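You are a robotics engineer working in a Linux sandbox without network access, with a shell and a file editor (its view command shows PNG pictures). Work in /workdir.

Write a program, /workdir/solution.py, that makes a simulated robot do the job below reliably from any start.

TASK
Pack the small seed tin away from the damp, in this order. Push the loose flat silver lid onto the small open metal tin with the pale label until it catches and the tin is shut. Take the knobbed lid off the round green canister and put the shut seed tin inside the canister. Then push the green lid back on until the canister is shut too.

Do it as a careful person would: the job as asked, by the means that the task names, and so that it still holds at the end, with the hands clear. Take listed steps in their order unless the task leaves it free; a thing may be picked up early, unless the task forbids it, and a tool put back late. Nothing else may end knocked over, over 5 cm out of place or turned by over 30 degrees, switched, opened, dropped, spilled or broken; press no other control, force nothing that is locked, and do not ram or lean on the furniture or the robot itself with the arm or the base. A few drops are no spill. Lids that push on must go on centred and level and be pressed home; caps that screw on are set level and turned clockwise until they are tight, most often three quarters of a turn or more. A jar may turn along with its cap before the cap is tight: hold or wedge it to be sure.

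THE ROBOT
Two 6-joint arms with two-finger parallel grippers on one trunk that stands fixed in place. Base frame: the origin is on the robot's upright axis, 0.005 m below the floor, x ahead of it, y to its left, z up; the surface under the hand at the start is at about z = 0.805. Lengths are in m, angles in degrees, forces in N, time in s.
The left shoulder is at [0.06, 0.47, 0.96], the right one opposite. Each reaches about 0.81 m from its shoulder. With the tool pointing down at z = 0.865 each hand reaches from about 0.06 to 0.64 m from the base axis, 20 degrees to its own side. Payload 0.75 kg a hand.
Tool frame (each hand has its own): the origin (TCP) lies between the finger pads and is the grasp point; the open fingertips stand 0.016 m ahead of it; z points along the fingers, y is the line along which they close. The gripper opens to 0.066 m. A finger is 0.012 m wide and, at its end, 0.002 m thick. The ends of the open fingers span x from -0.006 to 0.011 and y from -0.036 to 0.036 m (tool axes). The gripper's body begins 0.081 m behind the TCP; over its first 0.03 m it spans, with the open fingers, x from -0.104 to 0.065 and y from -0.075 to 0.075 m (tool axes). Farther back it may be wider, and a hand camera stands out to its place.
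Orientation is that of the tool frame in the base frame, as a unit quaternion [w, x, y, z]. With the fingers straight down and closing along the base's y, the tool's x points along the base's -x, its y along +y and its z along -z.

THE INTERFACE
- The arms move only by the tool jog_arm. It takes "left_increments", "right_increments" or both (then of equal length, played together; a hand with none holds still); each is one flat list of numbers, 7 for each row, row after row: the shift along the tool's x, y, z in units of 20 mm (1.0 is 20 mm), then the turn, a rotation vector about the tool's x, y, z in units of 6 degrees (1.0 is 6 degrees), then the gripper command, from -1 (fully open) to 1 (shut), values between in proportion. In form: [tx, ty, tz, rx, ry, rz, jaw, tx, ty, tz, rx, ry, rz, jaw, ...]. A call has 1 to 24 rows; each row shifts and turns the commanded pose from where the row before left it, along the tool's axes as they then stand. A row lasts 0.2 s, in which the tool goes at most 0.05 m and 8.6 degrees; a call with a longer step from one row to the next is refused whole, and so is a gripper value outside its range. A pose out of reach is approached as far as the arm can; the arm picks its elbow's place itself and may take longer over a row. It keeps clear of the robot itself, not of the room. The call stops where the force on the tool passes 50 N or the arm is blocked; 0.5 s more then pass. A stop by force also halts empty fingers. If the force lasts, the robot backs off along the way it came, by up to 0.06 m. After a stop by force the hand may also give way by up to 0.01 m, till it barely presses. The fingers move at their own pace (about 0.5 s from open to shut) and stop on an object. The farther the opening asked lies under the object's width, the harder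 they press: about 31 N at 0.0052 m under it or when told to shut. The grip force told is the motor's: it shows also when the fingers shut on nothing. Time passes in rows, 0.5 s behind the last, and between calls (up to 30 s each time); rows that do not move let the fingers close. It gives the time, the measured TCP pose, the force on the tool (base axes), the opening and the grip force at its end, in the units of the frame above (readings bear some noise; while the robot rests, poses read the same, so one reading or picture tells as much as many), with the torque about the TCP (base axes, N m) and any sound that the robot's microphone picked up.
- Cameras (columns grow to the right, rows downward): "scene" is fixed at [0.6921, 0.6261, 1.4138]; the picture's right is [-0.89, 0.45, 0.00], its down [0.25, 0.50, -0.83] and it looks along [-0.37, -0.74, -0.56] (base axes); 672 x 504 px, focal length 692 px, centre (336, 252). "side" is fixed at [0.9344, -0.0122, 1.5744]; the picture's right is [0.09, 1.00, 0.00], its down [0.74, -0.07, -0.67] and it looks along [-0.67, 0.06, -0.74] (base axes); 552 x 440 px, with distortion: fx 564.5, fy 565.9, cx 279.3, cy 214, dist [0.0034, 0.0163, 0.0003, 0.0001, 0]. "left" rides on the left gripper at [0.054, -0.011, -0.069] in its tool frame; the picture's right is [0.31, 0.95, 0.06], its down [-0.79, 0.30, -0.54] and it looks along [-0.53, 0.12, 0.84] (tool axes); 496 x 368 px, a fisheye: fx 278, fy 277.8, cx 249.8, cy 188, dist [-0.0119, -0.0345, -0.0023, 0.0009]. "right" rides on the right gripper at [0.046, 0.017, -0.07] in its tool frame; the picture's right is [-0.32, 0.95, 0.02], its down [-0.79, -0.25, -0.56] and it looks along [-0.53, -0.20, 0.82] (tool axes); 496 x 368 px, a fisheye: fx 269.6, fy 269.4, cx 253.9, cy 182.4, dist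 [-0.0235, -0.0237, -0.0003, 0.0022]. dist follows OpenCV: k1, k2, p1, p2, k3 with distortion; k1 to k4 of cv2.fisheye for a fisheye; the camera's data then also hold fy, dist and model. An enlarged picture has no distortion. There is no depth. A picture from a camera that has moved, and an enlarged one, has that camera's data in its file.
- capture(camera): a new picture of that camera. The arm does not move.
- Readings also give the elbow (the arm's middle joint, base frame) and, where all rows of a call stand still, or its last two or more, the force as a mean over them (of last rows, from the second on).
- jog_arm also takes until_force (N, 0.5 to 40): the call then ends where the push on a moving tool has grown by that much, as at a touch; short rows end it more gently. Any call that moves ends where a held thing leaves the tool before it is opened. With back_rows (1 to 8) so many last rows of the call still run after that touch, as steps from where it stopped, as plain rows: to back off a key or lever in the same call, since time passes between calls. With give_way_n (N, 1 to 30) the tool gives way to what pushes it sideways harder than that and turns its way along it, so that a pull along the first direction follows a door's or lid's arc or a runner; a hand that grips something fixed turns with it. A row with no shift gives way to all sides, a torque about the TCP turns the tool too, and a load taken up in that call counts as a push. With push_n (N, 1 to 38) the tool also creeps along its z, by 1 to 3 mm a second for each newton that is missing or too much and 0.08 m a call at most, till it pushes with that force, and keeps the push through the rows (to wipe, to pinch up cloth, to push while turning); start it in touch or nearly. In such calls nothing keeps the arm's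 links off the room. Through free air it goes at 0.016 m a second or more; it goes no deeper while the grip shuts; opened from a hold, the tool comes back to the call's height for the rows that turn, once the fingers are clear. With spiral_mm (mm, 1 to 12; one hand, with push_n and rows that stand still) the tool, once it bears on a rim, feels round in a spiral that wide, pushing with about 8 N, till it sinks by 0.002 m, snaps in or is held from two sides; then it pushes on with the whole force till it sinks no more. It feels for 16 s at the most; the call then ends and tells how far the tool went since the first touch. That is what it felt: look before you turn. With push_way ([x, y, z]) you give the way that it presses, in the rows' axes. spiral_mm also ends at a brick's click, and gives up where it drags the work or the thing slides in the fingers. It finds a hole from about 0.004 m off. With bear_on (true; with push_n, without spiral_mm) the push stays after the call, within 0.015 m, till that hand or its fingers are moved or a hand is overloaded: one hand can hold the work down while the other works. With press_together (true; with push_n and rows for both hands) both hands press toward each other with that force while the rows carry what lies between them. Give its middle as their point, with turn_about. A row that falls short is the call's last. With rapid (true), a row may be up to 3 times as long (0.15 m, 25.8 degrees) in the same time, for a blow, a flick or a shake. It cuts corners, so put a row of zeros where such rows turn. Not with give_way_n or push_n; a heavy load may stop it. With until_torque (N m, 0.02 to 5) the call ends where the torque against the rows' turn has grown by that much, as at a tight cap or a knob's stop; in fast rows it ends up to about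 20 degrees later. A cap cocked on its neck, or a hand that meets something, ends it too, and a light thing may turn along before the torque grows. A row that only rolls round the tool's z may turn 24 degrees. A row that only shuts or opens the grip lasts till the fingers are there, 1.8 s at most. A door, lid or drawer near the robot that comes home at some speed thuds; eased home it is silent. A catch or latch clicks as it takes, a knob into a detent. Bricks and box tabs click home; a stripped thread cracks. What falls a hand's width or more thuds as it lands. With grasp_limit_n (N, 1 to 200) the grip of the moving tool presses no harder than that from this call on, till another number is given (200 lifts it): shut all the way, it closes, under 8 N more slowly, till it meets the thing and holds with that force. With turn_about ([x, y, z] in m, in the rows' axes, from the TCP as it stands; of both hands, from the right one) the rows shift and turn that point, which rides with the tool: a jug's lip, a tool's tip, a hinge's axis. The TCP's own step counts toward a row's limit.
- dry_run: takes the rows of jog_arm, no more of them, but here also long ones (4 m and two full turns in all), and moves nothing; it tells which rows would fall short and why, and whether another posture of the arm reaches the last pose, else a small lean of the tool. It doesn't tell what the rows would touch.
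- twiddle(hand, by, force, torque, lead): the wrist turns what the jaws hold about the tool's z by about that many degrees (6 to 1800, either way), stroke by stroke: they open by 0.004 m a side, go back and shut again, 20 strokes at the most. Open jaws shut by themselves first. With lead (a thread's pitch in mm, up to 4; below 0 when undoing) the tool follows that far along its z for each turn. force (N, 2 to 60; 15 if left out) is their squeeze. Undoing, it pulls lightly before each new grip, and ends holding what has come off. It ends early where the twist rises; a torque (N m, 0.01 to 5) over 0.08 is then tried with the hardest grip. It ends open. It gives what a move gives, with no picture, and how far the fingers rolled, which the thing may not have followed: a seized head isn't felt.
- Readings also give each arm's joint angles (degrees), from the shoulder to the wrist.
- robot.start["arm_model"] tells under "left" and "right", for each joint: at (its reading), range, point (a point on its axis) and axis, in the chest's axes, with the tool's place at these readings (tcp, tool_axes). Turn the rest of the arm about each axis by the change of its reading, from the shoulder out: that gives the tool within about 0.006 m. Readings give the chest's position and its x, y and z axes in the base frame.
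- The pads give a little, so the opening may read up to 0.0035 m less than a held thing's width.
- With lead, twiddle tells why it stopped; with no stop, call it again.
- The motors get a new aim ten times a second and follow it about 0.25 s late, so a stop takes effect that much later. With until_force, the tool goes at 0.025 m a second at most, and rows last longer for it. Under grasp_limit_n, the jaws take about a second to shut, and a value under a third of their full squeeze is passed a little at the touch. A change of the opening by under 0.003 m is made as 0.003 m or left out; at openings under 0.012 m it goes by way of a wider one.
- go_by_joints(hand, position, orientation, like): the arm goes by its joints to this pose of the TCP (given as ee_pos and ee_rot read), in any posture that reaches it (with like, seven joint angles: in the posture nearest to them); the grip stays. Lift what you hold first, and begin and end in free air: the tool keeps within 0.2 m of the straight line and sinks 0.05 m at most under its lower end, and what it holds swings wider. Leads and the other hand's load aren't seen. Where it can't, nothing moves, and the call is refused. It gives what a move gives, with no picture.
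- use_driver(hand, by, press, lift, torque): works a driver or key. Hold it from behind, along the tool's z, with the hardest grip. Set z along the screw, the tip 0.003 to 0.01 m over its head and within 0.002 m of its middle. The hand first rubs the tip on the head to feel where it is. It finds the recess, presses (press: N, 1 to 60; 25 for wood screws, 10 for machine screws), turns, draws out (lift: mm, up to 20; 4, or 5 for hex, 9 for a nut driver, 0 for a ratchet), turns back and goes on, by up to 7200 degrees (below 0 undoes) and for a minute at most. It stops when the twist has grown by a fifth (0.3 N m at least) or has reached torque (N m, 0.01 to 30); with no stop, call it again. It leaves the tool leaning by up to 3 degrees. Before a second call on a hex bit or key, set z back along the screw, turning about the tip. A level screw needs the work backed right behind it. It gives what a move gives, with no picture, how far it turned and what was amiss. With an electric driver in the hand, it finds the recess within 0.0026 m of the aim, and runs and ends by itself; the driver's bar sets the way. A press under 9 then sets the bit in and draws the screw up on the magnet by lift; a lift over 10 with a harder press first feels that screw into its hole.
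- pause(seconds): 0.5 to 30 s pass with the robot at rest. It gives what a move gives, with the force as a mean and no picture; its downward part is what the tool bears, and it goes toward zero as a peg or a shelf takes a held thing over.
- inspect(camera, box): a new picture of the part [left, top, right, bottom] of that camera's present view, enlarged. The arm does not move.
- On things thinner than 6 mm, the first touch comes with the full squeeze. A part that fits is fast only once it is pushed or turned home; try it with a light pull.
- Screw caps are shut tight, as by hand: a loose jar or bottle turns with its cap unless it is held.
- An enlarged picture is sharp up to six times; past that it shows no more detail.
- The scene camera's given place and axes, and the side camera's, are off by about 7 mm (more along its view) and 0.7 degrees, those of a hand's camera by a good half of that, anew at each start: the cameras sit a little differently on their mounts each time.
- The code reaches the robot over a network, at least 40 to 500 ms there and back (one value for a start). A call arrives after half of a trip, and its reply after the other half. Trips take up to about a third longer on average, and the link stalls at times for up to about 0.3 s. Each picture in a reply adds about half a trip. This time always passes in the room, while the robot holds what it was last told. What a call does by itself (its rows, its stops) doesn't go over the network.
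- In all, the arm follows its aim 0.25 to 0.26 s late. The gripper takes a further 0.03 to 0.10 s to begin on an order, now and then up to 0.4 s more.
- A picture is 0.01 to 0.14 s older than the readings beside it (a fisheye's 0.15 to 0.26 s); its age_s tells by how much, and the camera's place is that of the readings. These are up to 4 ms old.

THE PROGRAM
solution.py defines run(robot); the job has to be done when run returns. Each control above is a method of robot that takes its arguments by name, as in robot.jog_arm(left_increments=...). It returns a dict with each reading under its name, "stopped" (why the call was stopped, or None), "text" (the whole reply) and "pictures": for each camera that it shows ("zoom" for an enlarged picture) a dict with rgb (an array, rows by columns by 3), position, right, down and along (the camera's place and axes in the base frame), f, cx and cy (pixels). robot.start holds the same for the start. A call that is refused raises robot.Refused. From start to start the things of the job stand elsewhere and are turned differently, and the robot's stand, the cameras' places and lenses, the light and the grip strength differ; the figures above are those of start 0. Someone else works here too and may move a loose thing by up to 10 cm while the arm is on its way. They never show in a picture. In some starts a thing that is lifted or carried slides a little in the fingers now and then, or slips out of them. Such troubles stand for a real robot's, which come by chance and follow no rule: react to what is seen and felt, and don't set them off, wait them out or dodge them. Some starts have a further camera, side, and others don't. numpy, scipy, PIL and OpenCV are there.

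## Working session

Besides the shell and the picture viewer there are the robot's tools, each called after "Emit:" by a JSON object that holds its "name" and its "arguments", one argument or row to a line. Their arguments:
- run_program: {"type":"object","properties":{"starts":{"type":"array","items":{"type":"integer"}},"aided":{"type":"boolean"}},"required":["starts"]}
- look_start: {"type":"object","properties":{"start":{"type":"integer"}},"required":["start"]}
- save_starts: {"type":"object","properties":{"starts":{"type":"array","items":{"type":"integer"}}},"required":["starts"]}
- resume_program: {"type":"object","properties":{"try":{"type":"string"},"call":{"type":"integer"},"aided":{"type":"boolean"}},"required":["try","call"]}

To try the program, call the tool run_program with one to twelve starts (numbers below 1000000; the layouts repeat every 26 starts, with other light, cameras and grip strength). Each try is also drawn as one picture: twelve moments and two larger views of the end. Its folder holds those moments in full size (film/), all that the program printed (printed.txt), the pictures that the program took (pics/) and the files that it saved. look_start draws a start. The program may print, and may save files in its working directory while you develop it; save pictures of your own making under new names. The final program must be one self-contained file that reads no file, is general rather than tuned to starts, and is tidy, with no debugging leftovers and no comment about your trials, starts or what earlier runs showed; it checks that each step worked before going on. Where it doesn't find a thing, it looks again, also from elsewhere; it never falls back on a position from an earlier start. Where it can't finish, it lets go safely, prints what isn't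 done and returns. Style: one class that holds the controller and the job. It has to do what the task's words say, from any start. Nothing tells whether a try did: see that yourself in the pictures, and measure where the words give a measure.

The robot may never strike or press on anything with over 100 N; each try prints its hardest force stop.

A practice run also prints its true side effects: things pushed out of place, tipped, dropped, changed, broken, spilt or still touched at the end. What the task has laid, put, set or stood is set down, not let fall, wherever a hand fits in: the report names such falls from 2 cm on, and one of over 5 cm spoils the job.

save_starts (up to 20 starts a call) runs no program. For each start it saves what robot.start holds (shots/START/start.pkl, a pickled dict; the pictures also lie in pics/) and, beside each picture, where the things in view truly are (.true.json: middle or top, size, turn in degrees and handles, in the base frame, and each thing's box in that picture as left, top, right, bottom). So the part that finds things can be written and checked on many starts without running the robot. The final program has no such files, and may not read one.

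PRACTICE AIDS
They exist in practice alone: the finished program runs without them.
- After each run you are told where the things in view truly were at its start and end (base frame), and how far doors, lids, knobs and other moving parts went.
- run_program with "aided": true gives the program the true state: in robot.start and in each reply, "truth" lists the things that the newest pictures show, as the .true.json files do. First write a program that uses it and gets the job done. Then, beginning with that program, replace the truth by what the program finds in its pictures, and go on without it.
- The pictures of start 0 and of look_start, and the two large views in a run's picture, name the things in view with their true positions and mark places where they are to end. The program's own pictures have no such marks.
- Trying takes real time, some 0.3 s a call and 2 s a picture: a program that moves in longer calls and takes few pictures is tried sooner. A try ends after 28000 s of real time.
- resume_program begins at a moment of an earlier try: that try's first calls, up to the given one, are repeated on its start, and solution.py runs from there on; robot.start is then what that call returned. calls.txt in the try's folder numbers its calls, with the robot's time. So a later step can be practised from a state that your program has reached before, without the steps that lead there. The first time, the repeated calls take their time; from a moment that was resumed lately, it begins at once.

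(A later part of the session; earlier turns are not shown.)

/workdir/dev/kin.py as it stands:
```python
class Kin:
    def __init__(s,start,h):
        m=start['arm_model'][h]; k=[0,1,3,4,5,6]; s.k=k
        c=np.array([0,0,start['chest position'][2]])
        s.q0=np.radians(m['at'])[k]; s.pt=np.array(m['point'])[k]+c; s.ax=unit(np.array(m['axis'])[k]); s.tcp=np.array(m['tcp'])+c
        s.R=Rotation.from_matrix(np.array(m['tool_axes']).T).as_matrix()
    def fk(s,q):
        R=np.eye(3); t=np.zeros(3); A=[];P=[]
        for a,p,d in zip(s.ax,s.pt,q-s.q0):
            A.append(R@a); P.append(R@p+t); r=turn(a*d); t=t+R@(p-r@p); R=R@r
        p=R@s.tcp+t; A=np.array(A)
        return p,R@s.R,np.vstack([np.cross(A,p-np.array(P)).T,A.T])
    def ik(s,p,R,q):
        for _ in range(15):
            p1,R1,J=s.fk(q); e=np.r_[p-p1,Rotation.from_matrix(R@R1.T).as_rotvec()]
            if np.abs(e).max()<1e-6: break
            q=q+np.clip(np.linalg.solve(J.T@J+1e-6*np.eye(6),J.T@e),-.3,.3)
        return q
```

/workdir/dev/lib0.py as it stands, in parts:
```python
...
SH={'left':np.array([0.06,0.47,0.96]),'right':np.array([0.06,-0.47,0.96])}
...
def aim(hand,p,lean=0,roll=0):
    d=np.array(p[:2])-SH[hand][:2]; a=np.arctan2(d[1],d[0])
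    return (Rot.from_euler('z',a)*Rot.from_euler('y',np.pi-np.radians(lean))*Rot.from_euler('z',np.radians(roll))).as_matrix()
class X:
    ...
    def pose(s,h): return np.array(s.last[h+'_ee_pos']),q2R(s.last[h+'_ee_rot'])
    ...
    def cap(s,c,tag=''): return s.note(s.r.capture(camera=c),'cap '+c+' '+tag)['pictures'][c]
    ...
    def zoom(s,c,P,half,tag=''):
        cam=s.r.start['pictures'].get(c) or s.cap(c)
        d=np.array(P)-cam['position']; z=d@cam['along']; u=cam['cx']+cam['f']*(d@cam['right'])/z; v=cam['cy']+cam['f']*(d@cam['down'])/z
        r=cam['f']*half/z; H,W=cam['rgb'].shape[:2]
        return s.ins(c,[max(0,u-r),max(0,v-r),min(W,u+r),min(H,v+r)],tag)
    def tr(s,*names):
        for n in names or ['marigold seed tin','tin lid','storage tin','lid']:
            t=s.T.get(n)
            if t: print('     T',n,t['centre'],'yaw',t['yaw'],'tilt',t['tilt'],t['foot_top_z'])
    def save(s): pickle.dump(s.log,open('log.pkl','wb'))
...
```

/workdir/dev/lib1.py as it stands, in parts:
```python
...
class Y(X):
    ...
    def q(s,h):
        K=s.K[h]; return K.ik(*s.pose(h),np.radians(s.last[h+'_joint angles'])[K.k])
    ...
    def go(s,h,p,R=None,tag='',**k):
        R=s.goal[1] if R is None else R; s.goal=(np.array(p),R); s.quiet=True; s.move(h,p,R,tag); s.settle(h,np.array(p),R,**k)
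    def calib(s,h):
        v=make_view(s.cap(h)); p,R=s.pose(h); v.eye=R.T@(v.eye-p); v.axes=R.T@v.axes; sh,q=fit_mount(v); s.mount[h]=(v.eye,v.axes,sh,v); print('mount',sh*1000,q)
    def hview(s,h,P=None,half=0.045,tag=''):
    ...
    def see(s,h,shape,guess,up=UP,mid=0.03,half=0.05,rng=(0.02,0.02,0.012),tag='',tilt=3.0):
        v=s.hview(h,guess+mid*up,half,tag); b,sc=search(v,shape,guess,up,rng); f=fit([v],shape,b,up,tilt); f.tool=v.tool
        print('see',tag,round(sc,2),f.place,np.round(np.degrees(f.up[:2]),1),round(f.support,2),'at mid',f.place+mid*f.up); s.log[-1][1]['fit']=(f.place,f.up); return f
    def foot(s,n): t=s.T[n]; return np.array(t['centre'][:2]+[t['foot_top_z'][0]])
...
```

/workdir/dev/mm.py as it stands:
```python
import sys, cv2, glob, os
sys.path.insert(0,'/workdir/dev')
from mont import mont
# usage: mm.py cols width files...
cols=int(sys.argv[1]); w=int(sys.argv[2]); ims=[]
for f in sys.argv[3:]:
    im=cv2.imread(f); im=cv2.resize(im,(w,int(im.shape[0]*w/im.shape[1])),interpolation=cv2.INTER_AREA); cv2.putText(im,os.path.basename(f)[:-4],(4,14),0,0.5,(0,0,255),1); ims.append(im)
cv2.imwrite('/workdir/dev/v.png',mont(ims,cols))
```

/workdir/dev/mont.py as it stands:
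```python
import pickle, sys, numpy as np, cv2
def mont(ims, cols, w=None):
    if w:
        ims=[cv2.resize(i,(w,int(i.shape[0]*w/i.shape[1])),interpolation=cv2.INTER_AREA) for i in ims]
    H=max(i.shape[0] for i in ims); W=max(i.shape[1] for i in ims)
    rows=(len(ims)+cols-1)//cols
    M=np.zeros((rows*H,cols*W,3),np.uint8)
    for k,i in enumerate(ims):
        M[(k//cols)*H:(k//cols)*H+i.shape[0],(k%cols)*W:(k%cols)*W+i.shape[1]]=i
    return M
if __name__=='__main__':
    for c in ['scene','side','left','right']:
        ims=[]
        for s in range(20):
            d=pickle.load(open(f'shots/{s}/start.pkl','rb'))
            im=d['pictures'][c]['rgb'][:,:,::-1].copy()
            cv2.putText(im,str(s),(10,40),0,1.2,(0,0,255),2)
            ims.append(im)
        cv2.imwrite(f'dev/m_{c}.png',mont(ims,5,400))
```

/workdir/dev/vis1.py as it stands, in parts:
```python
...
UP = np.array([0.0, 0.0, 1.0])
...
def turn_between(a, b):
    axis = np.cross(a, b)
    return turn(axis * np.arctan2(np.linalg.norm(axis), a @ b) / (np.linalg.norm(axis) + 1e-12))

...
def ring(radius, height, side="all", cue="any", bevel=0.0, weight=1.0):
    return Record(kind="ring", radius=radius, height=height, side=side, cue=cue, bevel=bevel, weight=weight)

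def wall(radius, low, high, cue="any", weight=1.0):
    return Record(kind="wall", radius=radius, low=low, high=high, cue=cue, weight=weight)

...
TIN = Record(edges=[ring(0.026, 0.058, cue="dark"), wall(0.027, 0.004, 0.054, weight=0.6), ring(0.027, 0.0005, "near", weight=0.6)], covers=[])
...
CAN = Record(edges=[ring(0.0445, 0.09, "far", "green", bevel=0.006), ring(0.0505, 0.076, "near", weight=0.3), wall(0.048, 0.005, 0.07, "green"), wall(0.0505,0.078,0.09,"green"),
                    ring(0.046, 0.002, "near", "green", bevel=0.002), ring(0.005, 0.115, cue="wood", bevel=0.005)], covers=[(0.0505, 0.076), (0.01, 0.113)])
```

Emit:
{"name": "run_program", "arguments": {
  "starts": [4],
  "aided": true
}}

```text
start 4: the program ran to its end; ended at 66 s after 36 calls; force stops 0; side effects: none; picture: runs/006_start4/film.png
truly, at the start (base frame, m): marigold seed tin middle [0.387, -0.128, 0.825], turned 121.0 degrees; storage tin middle [0.498, 0.066, 0.841], turned -113.0 degrees; lid middle [0.498, 0.066, 0.894], turned -113.0 degrees; tin lid middle [0.462, -0.192, 0.803], turned -121.0 degrees
truly, at the end (base frame, m): marigold seed tin middle [0.387, -0.128, 0.825], turned 121.0 degrees; storage tin middle [0.498, 0.066, 0.841], turned -113.0 degrees; tin lid middle [0.462, -0.192, 0.803], turned -121.0 degrees; lid middle [0.498, 0.066, 0.894], turned -113.0 degrees; potting scoop middle [0.628, -0.425, 0.817], turned -17.0 degrees; mycorrhizae pouch middle [0.797, -0.079, 0.85], turned -123.0 degrees
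.04 -0.25 -0.94 -0.33] [-4.2  1.1 -5.8] [-0.38, 0.23, 0.01]
tiny [-2.5  3.1 -9.3] [-0.28  0.5   1.04 -0.25 -0.94 -0.33] [-3.9  0.3 -5.7] [-0.39, 0.22, 0.03]
out-back [-1.8  2.2 -7.2] [-0.18  0.41  0.77 -0.19 -0.72 -0.25] [-2.8  0.6 -4.5] [-0.34, 0.21, -0.01]
out-back [-0.8  2.8 -4.9] [-0.26  0.46  0.21 -0.19 -0.23 -0.33] [-5.5  0.9 -5. ] [-0.26, 0.13, 0.0]
out-back [-0.1  1.5 -3.6] [-0.08  0.44 -0.01 -0.24 -0.09  0.02] [ 0.3  1.4 -2.1] [-0.21, 0.11, -0.01]
out-back [-0.   1.7 -3.5] [-0.11  0.44 -0.04 -0.24 -0.06 -0.16] [ 9.2  1.5 -1.5] [-0.09, -0.04, -0.01]
out-back [-0.   1.3 -3.6] [-0.06  0.45 -0.03 -0.24 -0.08  0.04] [14.9  0.7  0.8] [0.15, -0.27, -0.03]
out-back [-0.   1.1 -2.3] [-0.07  0.27  0.01 -0.18 -0.09  0.01] [19.8  1.   2.2] [0.15, -0.24, -0.01]
0.3 [-0.   1.4 -2.3] [-0.1   0.27  0.01 -0.18 -0.09 -0.02] [ 6.3  0.8 -1.2] [-0.11, -0.03, 0.02]
0.3 [-0.1  1.1 -2.3] [-0.06  0.26  0.03 -0.18 -0.09  0.02] [ 5.  -0.  -2.3] [-0.11, 0.04, -0.06]
0.3 [-0.1  1.4 -2.3] [-0.1   0.26  0.03 -0.18 -0.09 -0.02] [ 3.6  0.7 -1.3] [-0.13, 0.04, -0.03]
0.3 [ 0.   1.1 -2.6] [-0.06  0.3   0.03 -0.18 -0.13  0.02] [7.4 0.8 0.8] [0.05, -0.18, 0.01]
0.3 [ 0.1  0.7 -2.5] [-0.02  0.31 -0.01 -0.18 -0.11  0.06] [ 5.4  0.7 -2.4] [-0.13, 0.06, -0.01]
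0.3 [ 0.1  1.  -2.5] [-0.05  0.31 -0.01 -0.18 -0.11  0.03] [ 5.   1.2 -2.4] [-0.1, 0.01, 0.01]
0.3 [ 0.1  1.3 -2.6] [-0.03  0.27  0.07 -0.34 -0.21  0.1 ] [10.   0.8  0.1] [0.12, -0.21, -0.02]
0.3 [-0.1  0.7 -2.6] [ 0.05  0.24  0.13 -0.34 -0.23  0.18] [ 5.8  0.4 -0.8] [0.05, -0.17, -0.02]
0.3 [-0.1  1.  -2.5] [ 0.01  0.23  0.12 -0.34 -0.22  0.14] [ 7.1 -0.4 -0. ] [-0.07, 0.0, 0.0]
0.3 [-0.1  1.3 -2.6] [-0.02  0.24  0.13 -0.34 -0.23  0.11] [8.9 0.8 0.8] [0.1, -0.2, 0.0]
0.3 [-0.2  1.  -2.6] [ 0.02  0.23  0.15 -0.34 -0.24  0.15] [6.3 0.1 0.1] [0.07, -0.15, -0.05]
0.3 [-0.2  1.3 -2.6] [-0.02  0.23  0.15 -0.34 -0.24  0.11] [7.5 1.5 0.3] [0.07, -0.18, -0.04]
slow 2 [ 0.   1.1 -2.5] [-0.    0.26  0.08 -0.34 -0.2   0.13] [-4.5  1.8 -3.4] [-0.26, 0.16, -0.01]
slow 2 [ 0.2  0.8 -2.6] [ 0.04  0.28  0.05 -0.34 -0.2   0.02] [ 5.2  1.5 -1.9] [-0.11, 0.01, -0.02]
slow 2 [ 0.2  0.8 -2.5] [ 0.03  0.29  0.03 -0.34 -0.18  0.02] [8.1 1.2 0.2] [0.06, -0.18, -0.01]
slow 2 [ 0.2  0.8 -2.6] [ 0.04  0.29  0.05 -0.34 -0.21  0.02] [8.  1.5 0.1] [0.14, -0.19, -0.01]
slow 2 [ 0.3  1.4 -2.4] [-0.04  0.3  -0.01 -0.34 -0.16 -0.06] [9.7 0.6 0.9] [0.14, -0.21, -0.02]
slow 2 [ 0.5  0.9 -2.2] [ 0.03  0.32 -0.09 -0.34 -0.11  0.16] [13.8  1.2 -0. ] [0.0, -0.17, -0.03]
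```

```bash
cd /workdir/dev; cat > lib2.py <<'E'
LO=np.radians([9,-1.3,-0.15,9,-0.15,9]); HI=np.radians([-9,0.1,0.3,-9,-0.05,-9]); KP=np.array([43,265,227,10.4,37,10.4])
LID2=Record(edges=[ring(0.0282, 0.012, "far", bevel=0.001), ring(0.0287, 0.0127, "near", weight=0.5), ring(0.0295, 0.0, "near", weight=0.7)], covers=[])
CAN2=Record(edges=CAN.edges[:-1]+[ring(0.0055, 0.115, cue="wood", bevel=0.0055)],covers=CAN.covers)
GLID=Record(edges=[CAN.edges[0],ring(0.0505,0.076,'near','green'),CAN2.edges[-1]],covers=CAN.covers)
OPEN=Record(edges=[ring(0.047, 0.09, cue="dark"),wall(0.048, 0.005, 0.085, "green"),CAN.edges[4]],covers=[])
class Z(Y):
    def move(s,h,p,R=None,*a,**k):
        rep=X.move(s,h,p,R,*a,**k); rep['cmd']=(h,s.cmd[h])
        if s.quiet and (rep['stopped'] or 'heard' in rep): print('!!',rep['stopped'],rep.get('heard'))
        return rep
    def nudge(s,h,p,R,wz=0.002,tag=''):
        K=s.K[h]; q=s.q(h); pm,Rm=s.pose(h); J=K.fk(q)[2]; lag=K.ik(*s.cmd[h],q)-q
        W=1/np.array([.0004,.0004,wz,.015,.015,.03]); e=np.r_[p-pm,Rot.from_matrix(R@Rm.T).as_rotvec()]
        damp=np.full(6,1/0.05)
        solve=lambda: np.linalg.solve((J.T*W**2)@J+np.diag(damp**2),J.T@(W**2*e))
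        dq=solve()
        if -np.radians(0.5)<dq[1]<0: damp[1]=1e4; dq=solve()
        thr=np.radians(0.06)
        lag=np.where(dq>thr,np.maximum(lag,HI),np.where(dq<-thr,np.minimum(lag,LO),lag))
        pc,Rc,_=K.fk(q+lag+0.85*dq); return s.move(h,pc,Rc,tag,hold=1)
    def settle(s,h,p,R,tol=0.0006,tz=0.002,n=7,verbose=False):
        s.quiet=True; tr=[]
        for i in range(n+1):
            pm,Rm=s.pose(h); er=np.degrees(Rot.from_matrix(R@Rm.T).as_rotvec()); tr.append(round(1000*np.linalg.norm((pm-p)[:2]),1))
            if (np.linalg.norm((pm-p)[:2])<tol and abs(pm-p)[2]<tz and np.linalg.norm(er[:2])<1.2) or i==n: break
            s.nudge(h,p,R,tz)
        s.quiet=False; print('settled',np.array(tr),np.round((pm-p)*1000,1),np.round(er,1))
    def lower(s,h,p,R,step=0.003,below=0.0,verbose=True):
        stall=0; s.quiet=True; tr=[]
        for i in range(25):
            z=s.pose(h)[0][2]
            if z<p[2]-below+0.0008: break
            s.nudge(h,np.r_[p[:2],max(z-step,p[2]-below-0.0005)],R,0.0007); d=(s.pose(h)[0]-p)*1000
            tr.append(f"({d[0]:.1f},{d[1]:.1f},{d[2]:.1f}|{s.last[h+'_contact_force'][2]:.0f})")
            stall=stall+1 if z-s.pose(h)[0][2]<0.0007 else 0
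            if stall>=2 or 'heard' in s.last: break
        s.quiet=False; print('lower',' '.join(tr))
    def press(s,h,forces,at=np.zeros(3),cb=None):
        K=s.K[h]; q=s.q(h); p,R,J=K.fk(q); c0=s.cmd[h]
        for F in forces:
            f=np.array([0,0,-F]); tau=J.T@np.r_[f,np.cross(R@at,f)]
            pc,Rc,_=K.fk(q+np.radians([0,0.3,0.5,-0.2,-0.1,0])+tau/KP); rep=s.move(h,pc,Rc,f'press {F}',hold=1)
            if cb: cb()
            if 'heard' in rep: break
        pc,Rc,_=K.fk(q); s.move(h,pc,Rc,'relax'); return 'heard' in rep
def run(robot):
    x=Z(robot)
    try: exp(x)
    finally: x.save()
E
cat > e5.py <<'E'
def exp(x):
    h='right'; x.calib(h); T=x.foot('marigold seed tin'); L=x.foot('tin lid'); R=aim(h,T)
    x.go(h,T+[0,0,0.10],R,tol=0.003,tz=0.005); ft=x.see(h,TIN,T,mid=0.058,half=0.04)
    E=R.T@turn_between(UP,ft.up)@R; RT=R@E
    x.go(h,ft.place+0.09*ft.up,RT,tol=0.002,tz=0.004); ft=x.see(h,TIN,ft.place,ft.up,mid=0.058,half=0.04,rng=(.006,)*3)
    R=aim(h,L)@E; x.go(h,L+[0,0,0.11],R,n=0); x.go(h,L+[0,0,0.055],R,tol=0.003,tz=0.004); up=-R[:,2]
    fl=x.see(h,LID2,L,up,mid=0.006,half=0.045,tilt=1)
    x.go(h,fl.place-R@[0.003,0,0.038],R); fl=x.see(h,LID2,fl.place,up,mid=0.006,half=0.042,tilt=1,rng=(.006,)*3)
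    x.lower(h,fl.place-R@[0.003,0,0.018],R)
    fl=x.see(h,LID2,fl.place,up,mid=0.006,half=0.042,tilt=1,rng=(.003,)*3); p,Rm=fl.tool; print('in tool',Rm.T@(fl.place-p),np.degrees(Rm.T@fl.up))
    x.move(h,*x.cmd[h],jaw=1,hold=3,tag='grip')
    x.go(h,L+[0,0,0.12],R,n=0); p,Rm=x.pose(h)
    fl=x.see(h,LID2,p+Rm@[0.003,0,0.018],-Rm[:,2],mid=0.006,half=0.042,rng=(.006,)*3); p,Rm=fl.tool; a=Rm.T@(fl.place-p); u=Rm.T@fl.up; print('in tool',a,np.degrees(u))
    R=turn_between(RT@u,ft.up)@RT; P=ft.place+0.058*ft.up-R@a
    def look():
        x.zoom('scene',T+[0,0,0.05],0.05); print('      ',x.T['tin lid']['centre'],x.T['tin lid']['tilt'],x.T['marigold seed tin']['centre'],x.T['marigold seed tin']['tilt'])
    for off in (0.0045,0.003,0.0015,0):
        Q=P+off*R[:,1]
        x.go(h,Q+[0,0,0.035],R,n=0); x.go(h,Q+[0,0,0.012],R,n=0); x.go(h,Q+[0,0,0.005],R); look()
        x.lower(h,Q,R,below=0.015); look()
        if 'heard' in x.last or x.press(h,[5,10,15,20,26,32],a,look): break
    x.move(h,*x.cmd[h],jaw=-1,hold=3,tag='open'); x.go(h,P+[0,0,0.05],R,n=0); look(); x.hview(h,T+[0,0,0.05])
E
cat lib0.py vis1.py kin.py lib1.py lib2.py e5.py > ../solution.py
```

```text
(no output)
```

Emit:
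{"name": "run_program", "arguments": {
  "starts": [25],
  "aided": true
}}

```text
start 25: the program ran to its end; ended at 126 s after 156 calls; force stops 0; side effects: none; picture: runs/007_start25/film.png
truly, at the start (base frame, m): marigold seed tin middle [0.434, -0.107, 0.834], turned -96.0 degrees; storage tin middle [0.464, 0.069, 0.85], turned 7.0 degrees; lid middle [0.464, 0.069, 0.903], turned 7.0 degrees; tin lid middle [0.462, -0.242, 0.811], turned -88.0 degrees
truly, at the end (base frame, m): marigold seed tin middle [0.528, -0.116, 0.834], turned -96.0 degrees; storage tin middle [0.464, 0.069, 0.85], turned 7.0 degrees; tin lid middle [0.454, -0.083, 0.811], turned -72.0 degrees; lid middle [0.464, 0.069, 0.903], turned 7.0 degrees; mycorrhizae pouch middle [0.814, -0.13, 0.859], turned -126.0 degrees; pouch top middle [0.87, -0.17, 0.932]
473 -0.0887  0.8539] p-c=[0.6 2.4 6.2] rot=[ 0.7 -0.2 -0.1] F=[-1.2, -1.1, 3.5] w=0.0588 g=25.2  
       [0.443, -0.09, 0.844] 3 [0.528, -0.116, 0.834] 0
press 26 t=94 r p=[ 0.4443 -0.0917  0.8453] p-c=[0.5 1.6 6.6] rot=[ 0.6 -0.4 -0.1] F=[1.6, 1.8, 5.4] w=0.0588 g=24.8  
       [0.44, -0.093, 0.835] 4 [0.528, -0.116, 0.834] 0
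press 32 t=95 r p=[ 0.4401 -0.0947  0.8338] p-c=[-0.6  0.9  3.9] rot=[ 0.5 -0.1 -0.2] F=[-10.9, -12.3, 1.5] w=0.0588 g=25.5  
       [0.436, -0.096, 0.824] 6 [0.528, -0.116, 0.834] 0
relax t=97 r p=[ 0.4522 -0.0847  0.8617] p-c=[ -4.6  -2.2 -21.8] rot=[-1.6  2.2  0.1] F=[-0.7, 0.1, -8.2] w=0.0588 g=25.0  
settled [1.6] [ -1.5   0.1 -20.9] [ 1.6 -1.9 -0.1]
settled [1.1] [ -0.6   0.9 -12.7] [ 1.1 -1.5 -0.1]
settled [1.1 1.4 0.6 0.5 0.8 1.9 1.1 1.1] [ 1.1 -0.4  0.5] [ 0.1 -0.1  0.1]
       [0.455, -0.085, 0.895] 1 [0.528, -0.116, 0.834] 0
lower (-0.0,-1.4,1.7|1) (-0.5,-0.3,-1.9|4) (-0.3,0.3,-2.3|4) (-0.5,0.5,-5.8|3) (-0.4,0.8,-7.5|5) (-0.8,0.3,-10.1|6) (-0.4,0.6,-12.7|5) (0.1,-0.6,-15.7|3)
       [0.454, -0.085, 0.874] 1 [0.528, -0.116, 0.834] 0
press 5 t=116 r p=[ 0.4552 -0.0847  0.8758] p-c=[1.  2.8 5.2] rot=[ 0.6 -0.3 -0.1] F=[-8.9, -9.2, 1.2] w=0.0588 g=24.5  
       [0.452, -0.086, 0.866] 1 [0.528, -0.116, 0.834] 0
press 10 t=117 r p=[ 0.453  -0.086   0.8708] p-c=[0.9 3.1 7.8] rot=[ 0.8 -0.2  0.2] F=[2.7, 4.2, 4.7] w=0.0588 g=25.2  
       [0.449, -0.087, 0.861] 1 [0.528, -0.116, 0.834] 0
press 15 t=118 r p=[ 0.4513 -0.0878  0.8617] p-c=[1.5 3.  6.3] rot=[ 0.6 -0.3  0.3] F=[-2.0, -2.1, 3.1] w=0.0588 g=25.4  
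       [0.447, -0.089, 0.852] 2 [0.528, -0.116, 0.834] 0
press 20 t=119 r p=[ 0.4482 -0.0897  0.8554] p-c=[0.7 2.8 7.4] rot=[ 0.8 -0.3  0.3] F=[2.6, 3.0, 5.3] w=0.0588 g=24.9  
       [0.444, -0.091, 0.846] 3 [0.528, -0.116, 0.834] 0
press 26 t=120 r p=[ 0.4462 -0.092   0.8461] p-c=[1.5 2.7 7. ] rot=[ 0.7 -0.4  0.3] F=[2.9, 2.6, 5.6] w=0.0588 g=24.8  
       [0.441, -0.094, 0.836] 4 [0.528, -0.116, 0.834] 0
press 32 t=122 r p=[ 0.4431 -0.0944  0.8372] p-c=[1.4 2.6 6.9] rot=[ 0.8 -0.4  0.3] F=[2.8, 1.8, 5.1] w=0.0588 g=25.0  
       [0.439, -0.096, 0.828] 5 [0.528, -0.116, 0.834] 0
relax t=123 r p=[ 0.4516 -0.087   0.8598] p-c=[ -5.8  -3.  -23.9] rot=[-1.7  2.4  0.3] F=[1.2, 0.7, -6.8] w=0.0588 g=25.3  
open t=124 r p=[ 0.4524 -0.0866  0.8604] p-c=[ -5.   -2.6 -23.3] rot=[-1.7  2.3  0.3] F=[5.8, 5.0, -6.4] w=0.066 g=0.1  
settled [1.8] [ -1.6   0.7 -21.5] [ 1.6 -1.8 -0.1]
       [0.454, -0.083, 0.811] 0 [0.528, -0.116, 0.834] 0
```

```bash
cd /workdir/runs/007_start25; grep -v "^press\|^       " printed.txt | head -30 | cut -c1-250; grep "^       " printed.txt | head -2
```

```text
mount [ 5.1732  2.7672 -3.8149] 1.0
settled [3.4 0.9] [0.2 0.9 1.1] [-0.3 -0.1  0.1]
see  0.12 [ 0.4566 -0.0854  0.816 ] [-1.3  0.2] 0.22 at mid [ 0.4552 -0.0851  0.8739]
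settled [0.4] [-0.2 -0.4  1.3] [-0.3 -0.1 -0.1]
see  0.08 [ 0.4568 -0.0862  0.824 ] [-1.2  0.7] 0.2 at mid [ 0.4555 -0.0855  0.882 ]
settled [3.7] [ -1.7   3.3 -12.4] [ 0.4 -1.7 -0.1]
settled [4.4 1.2] [-0.5  1.1  0.7] [-0.2 -0.1 -0.1]
see  0.36 [ 0.4642 -0.2447  0.8047] [-1.1  0.6] 0.82 at mid [ 0.4641 -0.2446  0.8107]
settled [4.4 1.1 0.5] [ 0.5  0.  -0.4] [-0.4  0.  -0.1]
see  0.37 [ 0.4638 -0.2438  0.8043] [-1.2 -0.2] 0.81 at mid [ 0.4637 -0.2438  0.8103]
lower (0.5,-1.8,18.8|3) (-0.3,-1.0,14.8|4) (0.1,0.2,13.3|4) (0.8,0.7,10.8|5) (0.5,1.5,9.8|4) (0.5,1.2,7.6|5) (-0.1,-0.1,5.1|6) (-0.1,-0.3,2.7|6) (-0.1,-0.3,0.3|6)
see  0.42 [ 0.4635 -0.2436  0.8046] [-0.9  0.2] 0.68 at mid [ 0.4634 -0.2435  0.8106]
in tool [0.003  0.0006 0.018 ] [ -0.2778  -0.4368 -57.2934]
grip t=23 r p=[ 0.4658 -0.2425  0.8225] p-c=[1.  4.5 6.4] rot=[ 0.8 -0.3  0.2] F=[-7.0, -3.7, 4.6] w=0.0588 g=25.6  
settled [2.7] [ -2.7  -0.2 -17.9] [ 0.7 -2.3 -0.1]
see  0.63 [ 0.4559 -0.2441  0.8903] [1.5 1.9] 0.88 at mid [ 0.4561 -0.2439  0.8963]
in tool [0.0031 0.     0.0173] [ -0.7891   0.4187 -57.2888]
settled [2.5] [ 1.4 -2.1  0.9] [-0.3 -0.3  0.1]
settled [1.9] [ 1.8 -0.7  6.7] [-0.6  0.   0.1]
settled [1.5 0.6 0.6] [ 0.3  0.5 -0.6] [-0.2 -0.  -0.1]
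lower (-1.1,-1.1,-1.3|-3) (-1.1,-0.6,-2.9|1) (0.1,2.3,-3.7|5) (-0.8,1.0,-9.5|4) (-0.1,0.8,-10.8|4) (-0.5,-1.3,-15.7|-2)
relax t=44 r p=[ 0.4485 -0.0843  0.8603] p-c=[ -5.2  -2.8 -23.3] rot=[-1.7  2.3  0.1] F=[0.6, -0.4, -8.4] w=0.0588 g=25.3  
settled [3.7] [ -3.7  -0.7 -23.6] [ 1.6 -1.9 -0.2]
settled [2.3] [ -2.3   0.5 -13.1] [ 0.9 -1.5 -0.3]
settled [2.1 1.3 0.6 2.3 2.4 1.1 1.3 1. ] [ 0. -1.  1.] [ 0.2 -0.1 -0. ]
lower (-1.2,0.2,1.1|4) (-0.9,0.5,0.8|3) (-0.5,0.9,-2.6|3) (-0.4,1.3,-5.5|5) (-1.4,-0.3,-10.5|4) (-0.2,-0.7,-11.8|6) (0.7,0.1,-14.3|5)
relax t=69 r p=[ 0.4509 -0.0825  0.862 ] p-c=[ -5.1  -1.3 -23. ] rot=[-1.6  2.3 -0.2] F=[0.5, 1.4, -7.0] w=0.0588 g=25.2  
settled [3.7] [ -3.6   0.7 -23.4] [ 1.4 -2.   0.1]
settled [2.6] [ -2.2   1.4 -13.2] [ 0.9 -1.5  0.1]
settled [2.6 1.4 0.8 0.1 1.4 0.9 1.7 1.2] [-0.3 -1.1 -1.3] [ 0.3 -0.2 -0. ]
       [0.451, -0.081, 0.894] 1 [0.528, -0.116, 0.834] 0
       [0.45, -0.083, 0.874] 1 [0.528, -0.116, 0.834] 0
```

Emit:
{"name": "run_program", "arguments": {
  "starts": [19],
  "aided": true
}}

```text
start 19: the program ran to its end; ended at 130 s after 147 calls; force stops 0; side effects: none; picture: runs/008_start19/film.png
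truly, at the start (base frame, m): marigold seed tin middle [0.444, -0.112, 0.832], turned -133.0 degrees; storage tin middle [0.47, 0.102, 0.848], turned -94.0 degrees; lid middle [0.47, 0.102, 0.901], turned -94.0 degrees; tin lid middle [0.451, -0.292, 0.81], turned -101.0 degrees
truly, at the end (base frame, m): marigold seed tin middle [0.467, -0.201, 0.832], turned -132.0 degrees; storage tin middle [0.47, 0.102, 0.848], turned -94.0 degrees; tin lid middle [0.433, -0.12, 0.81], turned -89.0 degrees; lid middle [0.47, 0.102, 0.901], turned -94.0 degrees; mycorrhizae pouch middle [0.805, -0.187, 0.857], turned -128.0 degrees; pouch top middle [0.86, -0.229, 0.93]
 p=[ 0.4296 -0.129   0.834 ] p-c=[2.6 1.7 7.6] rot=[ 0.7 -0.9 -0.1] F=[2.3, 3.3, 4.9] w=0.0574 g=30.9  
       [0.426, -0.128, 0.818] 1 [0.467, -0.201, 0.832] 0
press 26 t=97 r p=[ 0.4271 -0.1313  0.8266] p-c=[3.2 1.9 7.9] rot=[ 0.6 -0.9 -0. ] F=[-5.7, -5.6, 3.6] w=0.0574 g=30.8  
       [0.423, -0.13, 0.811] 2 [0.467, -0.201, 0.832] 0
press 32 t=98 r p=[ 0.4263 -0.1316  0.8258] p-c=[ 5.6  4.2 14.7] rot=[ 1.2 -1.5 -0.1] F=[-1.4, -1.8, 10.8] w=0.0574 g=30.7  
       [0.422, -0.13, 0.81] 0 [0.467, -0.201, 0.832] 0
relax t=99 r p=[ 0.4342 -0.1236  0.8395] p-c=[ -4.1  -3.  -18.3] rot=[-1.6  1.6 -0. ] F=[0.7, -0.4, -8.1] w=0.0574 g=30.6  
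settled [3.] [ -2.9  -1.  -18. ] [ 1.5 -1.6  0. ]
settled [1.4] [-0.2  1.4 -2.3] [ 0.4 -0.5 -0.1]
settled [1.5 1.  0.9 0.9 0.6] [ 0.5 -0.2 -0.4] [ 0.2 -0.3  0.1]
       [0.437, -0.12, 0.864] 5 [0.467, -0.201, 0.832] 0
lower (1.2,0.2,3.8|3) (0.2,-1.0,0.5|5) (0.5,-0.6,0.3|4) (1.0,0.8,-0.5|6) (0.5,0.6,-3.0|4) (-0.1,-0.3,-5.6|6) (-0.6,0.7,-7.9|5) (-1.2,-0.2,-13.0|3) (-0.4,0.4,-15.2|6)
       [0.437, -0.119, 0.841] 5 [0.467, -0.201, 0.832] 0
press 5 t=118 r p=[ 0.4379 -0.1223  0.8552] p-c=[2.7 2.8 7.7] rot=[ 0.8 -0.7 -0.1] F=[0.0, 1.0, 4.0] w=0.0566 g=28.3  
       [0.436, -0.12, 0.837] 5 [0.467, -0.201, 0.832] 0
press 10 t=119 r p=[ 0.4343 -0.1258  0.8471] p-c=[1.5 1.2 6.2] rot=[ 0.5 -0.5 -0.1] F=[-6.3, -5.8, 2.1] w=0.0566 g=28.7  
       [0.432, -0.124, 0.829] 4 [0.467, -0.201, 0.832] 0
press 15 t=120 r p=[ 0.4328 -0.1271  0.8414] p-c=[2.4 1.9 7.1] rot=[ 0.5 -0.7 -0.1] F=[0.1, 0.7, 4.0] w=0.0566 g=28.1  
       [0.43, -0.125, 0.823] 3 [0.467, -0.201, 0.832] 0
press 20 t=122 r p=[ 0.4305 -0.1297  0.8357] p-c=[2.6 1.4 7.9] rot=[ 0.5 -0.7 -0.1] F=[2.7, 0.5, 4.9] w=0.0566 g=28.5  
       [0.427, -0.128, 0.817] 2 [0.467, -0.201, 0.832] 0
press 26 t=123 r p=[ 0.4274 -0.1323  0.8284] p-c=[2.6 1.3 8.3] rot=[ 0.5 -0.9 -0. ] F=[4.1, 2.7, 6.0] w=0.0566 g=28.5  
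       [0.424, -0.131, 0.81] 1 [0.467, -0.201, 0.832] 0
press 32 t=125 r p=[ 0.4267 -0.1323  0.8281] p-c=[ 5.1  4.  15.6] rot=[ 1.3 -1.6 -0.2] F=[-6.9, -8.5, 11.4] w=0.0566 g=28.6  
       [0.423, -0.131, 0.81] 0 [0.467, -0.201, 0.832] 0
relax t=126 r p=[ 0.4356 -0.1237  0.8403] p-c=[ -3.5  -2.9 -19. ] rot=[-1.5  1.6  0. ] F=[0.6, -0.5, -8.4] w=0.0566 g=28.7  
open t=128 r p=[ 0.436  -0.1232  0.8427] p-c=[ -3.1  -2.4 -16.6] rot=[-1.4  1.6 -0. ] F=[7.6, 6.9, -4.7] w=0.066 g=0.0  
settled [2.4] [ -2.4  -0.3 -17.7] [ 1.2 -1.6 -0.1]
       [0.433, -0.12, 0.81] 0 [0.467, -0.201, 0.832] 0
```

```bash
cd /workdir/dev; python3 - <<'E'
s=open('e5.py').read()
s=s.replace("    x.go(h,T+[0,0,0.10],R,tol=0.003,tz=0.005); ft=","    x.go(h,T+[0,0,0.11],R,n=0); x.cap('scene'); T=x.foot('marigold seed tin'); L=x.foot('tin lid'); R=aim(h,T)\n    x.go(h,T+[0,0,0.10],R,tol=0.003,tz=0.005); ft=")
open('e5.py','w').write(s)
E
cat lib0.py vis1.py kin.py lib1.py lib2.py e5.py > ../solution.py
```

```text
(no output)
```

Emit:
{"name": "run_program", "arguments": {
  "starts": [19],
  "aided": true
}}

```text
start 19: the program ran to its end; ended at 135 s after 153 calls; force stops 0; side effects: none; picture: runs/009_start19/film.png
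truly, at the start (base frame, m): marigold seed tin middle [0.444, -0.112, 0.832], turned -133.0 degrees; storage tin middle [0.47, 0.102, 0.848], turned -94.0 degrees; lid middle [0.47, 0.102, 0.901], turned -94.0 degrees; tin lid middle [0.451, -0.292, 0.81], turned -101.0 degrees
truly, at the end (base frame, m): marigold seed tin middle [0.514, -0.056, 0.832], turned -134.0 degrees; storage tin middle [0.47, 0.102, 0.848], turned -94.0 degrees; tin lid middle [0.419, -0.13, 0.81], turned -84.0 degrees; lid middle [0.47, 0.102, 0.901], turned -94.0 degrees; mycorrhizae pouch middle [0.805, -0.187, 0.857], turned -128.0 degrees; pouch top middle [0.86, -0.229, 0.93]
1368  0.8367] p-c=[1.8 2.2 5.2] rot=[ 0.7 -0.4 -0.2] F=[-6.3, -4.2, 2.6] w=0.0581 g=33.0  
       [0.415, -0.135, 0.827] 2 [0.514, -0.056, 0.832] 0
press 26 t=103 r p=[ 0.4168 -0.1394  0.8314] p-c=[3.5 2.9 7.3] rot=[ 0.7 -0.7 -0.2] F=[0.2, 0.3, 3.3] w=0.0581 g=32.6  
       [0.414, -0.137, 0.821] 3 [0.514, -0.056, 0.832] 0
press 32 t=104 r p=[ 0.4131 -0.1426  0.8236] p-c=[2.5 3.1 6.8] rot=[ 0.7 -0.8 -0.3] F=[1.8, 1.0, 5.8] w=0.0581 g=33.2  
       [0.41, -0.141, 0.814] 4 [0.514, -0.056, 0.832] 0
relax t=106 r p=[ 0.4208 -0.1289  0.844 ] p-c=[ -4.9  -2.7 -17.9] rot=[-1.4  1.8  0.1] F=[-1.3, 0.3, -8.8] w=0.0581 g=32.7  
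settled [3.7] [ -3.6  -0.5 -17.9] [ 1.3 -1.5 -0.2]
settled [1.7] [-0.2  1.7 -0.8] [ 0.1 -0.2 -0.1]
settled [1.6 1.  0.4] [0.4 0.3 0.1] [-0.1  0.1 -0.1]
       [0.425, -0.125, 0.872] 2 [0.514, -0.056, 0.832] 0
lower (0.7,-0.0,5.0|3) (0.7,-0.3,3.2|5) (0.6,-0.2,1.6|6) (0.9,0.1,-0.6|6) (-0.8,0.3,-3.9|4) (-0.8,-0.0,-6.8|4) (-0.2,0.4,-9.2|4) (1.4,-1.0,-11.2|6) (0.5,-0.9,-13.8|5) (0.2,-1.0,-17.1|0)
       [0.425, -0.126, 0.849] 1 [0.514, -0.056, 0.832] 0
press 5 t=123 r p=[ 0.4265 -0.1314  0.8555] p-c=[2.7 2.5 7.6] rot=[ 0.5 -0.6 -0.2] F=[-0.5, -0.6, 3.8] w=0.0581 g=33.3  
       [0.424, -0.129, 0.845] 1 [0.514, -0.056, 0.832] 0
press 10 t=124 r p=[ 0.4241 -0.1335  0.849 ] p-c=[2.3 2.9 7.4] rot=[ 0.8 -0.6 -0.2] F=[-0.2, 1.4, 4.2] w=0.0581 g=32.6  
       [0.421, -0.131, 0.839] 1 [0.514, -0.056, 0.832] 0
press 15 t=126 r p=[ 0.4223 -0.1368  0.8421] p-c=[2.7 2.1 6.8] rot=[ 0.5 -0.6 -0.3] F=[1.6, 2.2, 5.4] w=0.0581 g=33.2  
       [0.419, -0.135, 0.832] 1 [0.514, -0.056, 0.832] 0
press 20 t=127 r p=[ 0.4204 -0.1386  0.8357] p-c=[3.  2.9 6.6] rot=[ 0.7 -0.7  0.1] F=[-1.2, -0.8, 4.1] w=0.0581 g=32.6  
       [0.417, -0.136, 0.825] 2 [0.514, -0.056, 0.832] 0
press 26 t=129 r p=[ 0.4179 -0.1426  0.8285] p-c=[3.2 2.1 6.8] rot=[ 0.7 -0.8 -0.1] F=[-0.9, -0.7, 4.4] w=0.0581 g=33.3  
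       [0.415, -0.14, 0.818] 3 [0.514, -0.056, 0.832] 0
press 32 t=130 r p=[ 0.4149 -0.1451  0.822 ] p-c=[3.  2.9 7.5] rot=[ 0.9 -0.8 -0.2] F=[-2.0, -1.7, 4.5] w=0.0581 g=33.1  
       [0.412, -0.143, 0.812] 4 [0.514, -0.056, 0.832] 0
relax t=131 r p=[ 0.4229 -0.1337  0.8413] p-c=[ -4.7  -4.7 -18.1] rot=[-1.7  1.8  0.1] F=[0.0, 1.1, -6.8] w=0.0581 g=31.9  
open t=133 r p=[ 0.4241 -0.1315  0.8437] p-c=[ -3.5  -2.5 -15.7] rot=[-1.1  1.6  0.1] F=[-1.8, -0.1, -8.4] w=0.066 g=0.1  
settled [1.5] [ -1.4  -0.4 -17.1] [ 1.1 -1.5 -0. ]
       [0.419, -0.13, 0.81] 0 [0.514, -0.056, 0.832] 0
```

```bash
cd /workdir/runs/009_start19; grep -v "^press\|^       " printed.txt | head -18 | cut -c1-200; cd pics;  python3 /workdir/dev/mm.py 4 400 $(ls *zoom.png | head -6) $(ls ../../007_start25/pics/*zoom.png | head -6 | tail -2)
```

```text
mount [-9.8759 -0.6194  9.0844] 0.93
settled [3.3] [-3.3 -0.3  3.8] [-0.   0.1  0.1]
settled [2.6 0.5] [0.5 0.1 0.6] [-0.   0.1  0. ]
see  0.12 [ 0.4329 -0.1183  0.8114] [-0.1 -1.2] 0.11 at mid [ 0.4327 -0.1195  0.8693]
settled [0.3 0.8] [-0.7 -0.1 -1.5] [ 0.1 -0.2  0.2]
see  0.09 [ 0.4257 -0.1278  0.801 ] [ 0.2 -1.3] 0.12 at mid [ 0.4259 -0.1291  0.859 ]
settled [2.3] [ -0.7   2.2 -10. ] [-0.  -1.3 -0.2]
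settled [1.8 0.6] [ 0.3 -0.5 -0.2] [ 0.  -0.   0.1]
see  0.47 [ 0.4504 -0.2947  0.8028] [-0.1  0.3] 0.84 at mid [ 0.4504 -0.2946  0.8088]
settled [3.3 1.  0.7 0.7 1.2 0.6] [-0.6  0.1 -1.4] [ 0.4 -0.2 -0. ]
see  0.44 [ 0.4507 -0.2946  0.8028] [-0.1 -0.3] 0.81 at mid [ 0.4507 -0.2947  0.8088]
lower (-0.1,1.2,16.1|6) (-0.6,1.3,14.2|6) (0.5,-0.2,11.6|6) (1.0,-1.6,8.3|2) (1.1,-0.5,6.6|5) (-0.6,0.6,3.8|6) (-0.8,0.5,0.2|3)
see  0.45 [ 0.4506 -0.2946  0.8036] [ 0.6 -0.8] 0.75 at mid [ 0.4506 -0.2947  0.8095]
in tool [ 0.0025 -0.0008  0.0175] [ -0.7276   0.0083 -57.2912]
grip t=28 r p=[ 0.4526 -0.2936  0.8211] p-c=[-1.1  1.   2.6] rot=[ 0.4  0.3 -0.2] F=[-9.2, -4.1, 3.4] w=0.0581 g=33.2  
settled [2.1] [ -1.8  -1.1 -14.6] [ 0.3 -1.8  0.1]
see  0.67 [ 0.4467 -0.2938  0.892 ] [2.1 0.4] 0.87 at mid [ 0.4469 -0.2937  0.898 ]
in tool [ 0.0025 -0.0003  0.0174] [ -1.1457   0.6837 -57.2802]
```

View /workdir/dev/v.png

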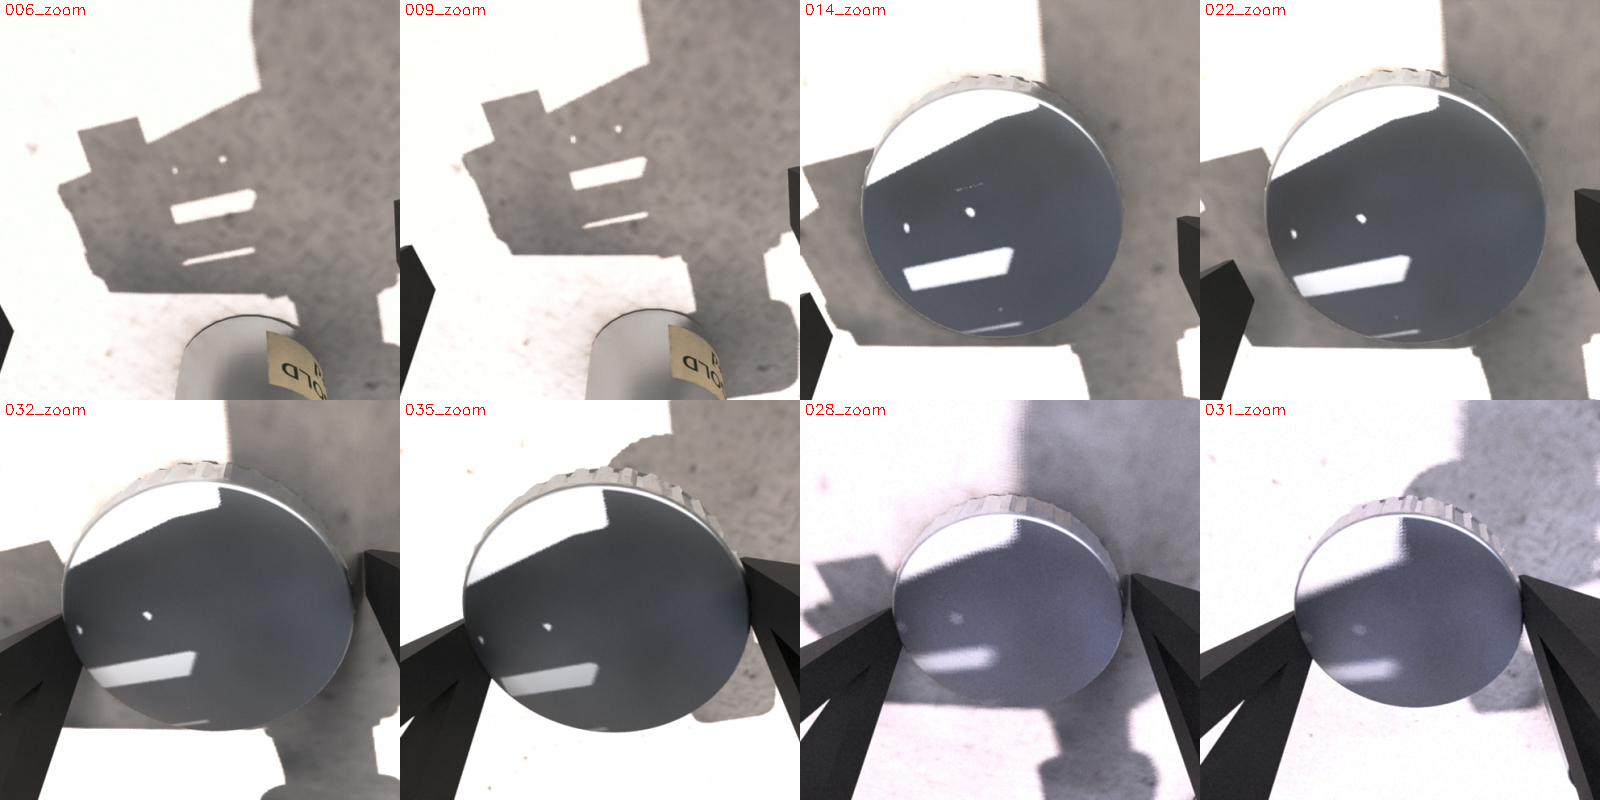

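```bash
cd /workdir/dev; cat >> lib2.py <<'E'
def lean_for(h,P,top):
    d=np.linalg.norm(P[:2]-SH[h][:2])
    for a in range(0,60):
        if np.hypot(d-0.2*np.sin(np.radians(a)),P[2]+top+0.2*np.cos(np.radians(a))-0.96)<0.585: break
    return a
def find(x,h,name,shape,height,top,lean=None,E=np.eye(3),**k):
    for i in range(4):
        x.cap('scene'); T=x.foot(name); a=lean_for(h,T,top) if lean is None else lean; R=aim(h,T,a)@E
        x.go(h,T+[0,0,max(0.12,height+0.06)],R,n=0); x.go(h,T+[0,0,height+0.04],R,tol=0.003,tz=0.005); f=x.see(h,shape,T,aim(h,T,a)@E@aim(h,T,a).T@UP,mid=height,**k)
        if f.support>0.45: return f,T,a
    raise RuntimeError('lost')
E
python3 - <<'E'
s=open('e5.py').read()
a=s.index("    x.go(h,T+[0,0,0.11]"); b=s.index("    fl=x.see(h,LID2,fl.place,up,mid=0.006,half=0.042,tilt=1,rng=(.003")
s=s[:a]+'''    ft,T,lean=find(x,h,'marigold seed tin',TIN,0.058,0.1,half=0.04); R=aim(h,T,lean); print('lean',lean)
    E=R.T@turn_between(UP,ft.up)@R; RT=R@E
    x.go(h,ft.place+0.09*ft.up,RT,tol=0.002,tz=0.004); ft=x.see(h,TIN,ft.place,ft.up,mid=0.058,half=0.04,rng=(.006,)*3)
    fl,L,_=find(x,h,'tin lid',LID2,0.012,0.1,lean,E,half=0.045,tilt=1); R=aim(h,L,lean)@E; up=R@aim(h,L,lean).T@UP
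    G=lambda: fl.place+up*(0.0025+0.005*np.sin(np.radians(lean)))-R@[0.003,0,0.0158]
    x.go(h,G()+0.02*up,R); fl=x.see(h,LID2,fl.place,up,mid=0.006,half=0.042,tilt=1,rng=(.006,)*3)
    x.lower(h,G(),R)
'''+s[b:]
s=s.replace("print('in tool',Rm.T@(fl.place-p),np.degrees(Rm.T@fl.up))","a=Rm.T@(fl.place-p); u=Rm.T@fl.up; print('in tool',a,np.degrees(u))").replace("p+Rm@[0.003,0,0.018],-Rm[:,2]","p+Rm@a,Rm@u")
s=s.replace("[5,10,15,20,26,32]","[5,12,20] if off>0.002 else [5,10,15,20,26,32]").replace("(0.0045,0.003,0.0015,0)","(0.004,0.0025,0.001,0)")
open('e5.py','w').write(s)
E
cat lib0.py vis1.py kin.py lib1.py lib2.py e5.py > ../solution.py
```

```text
(no output)
```

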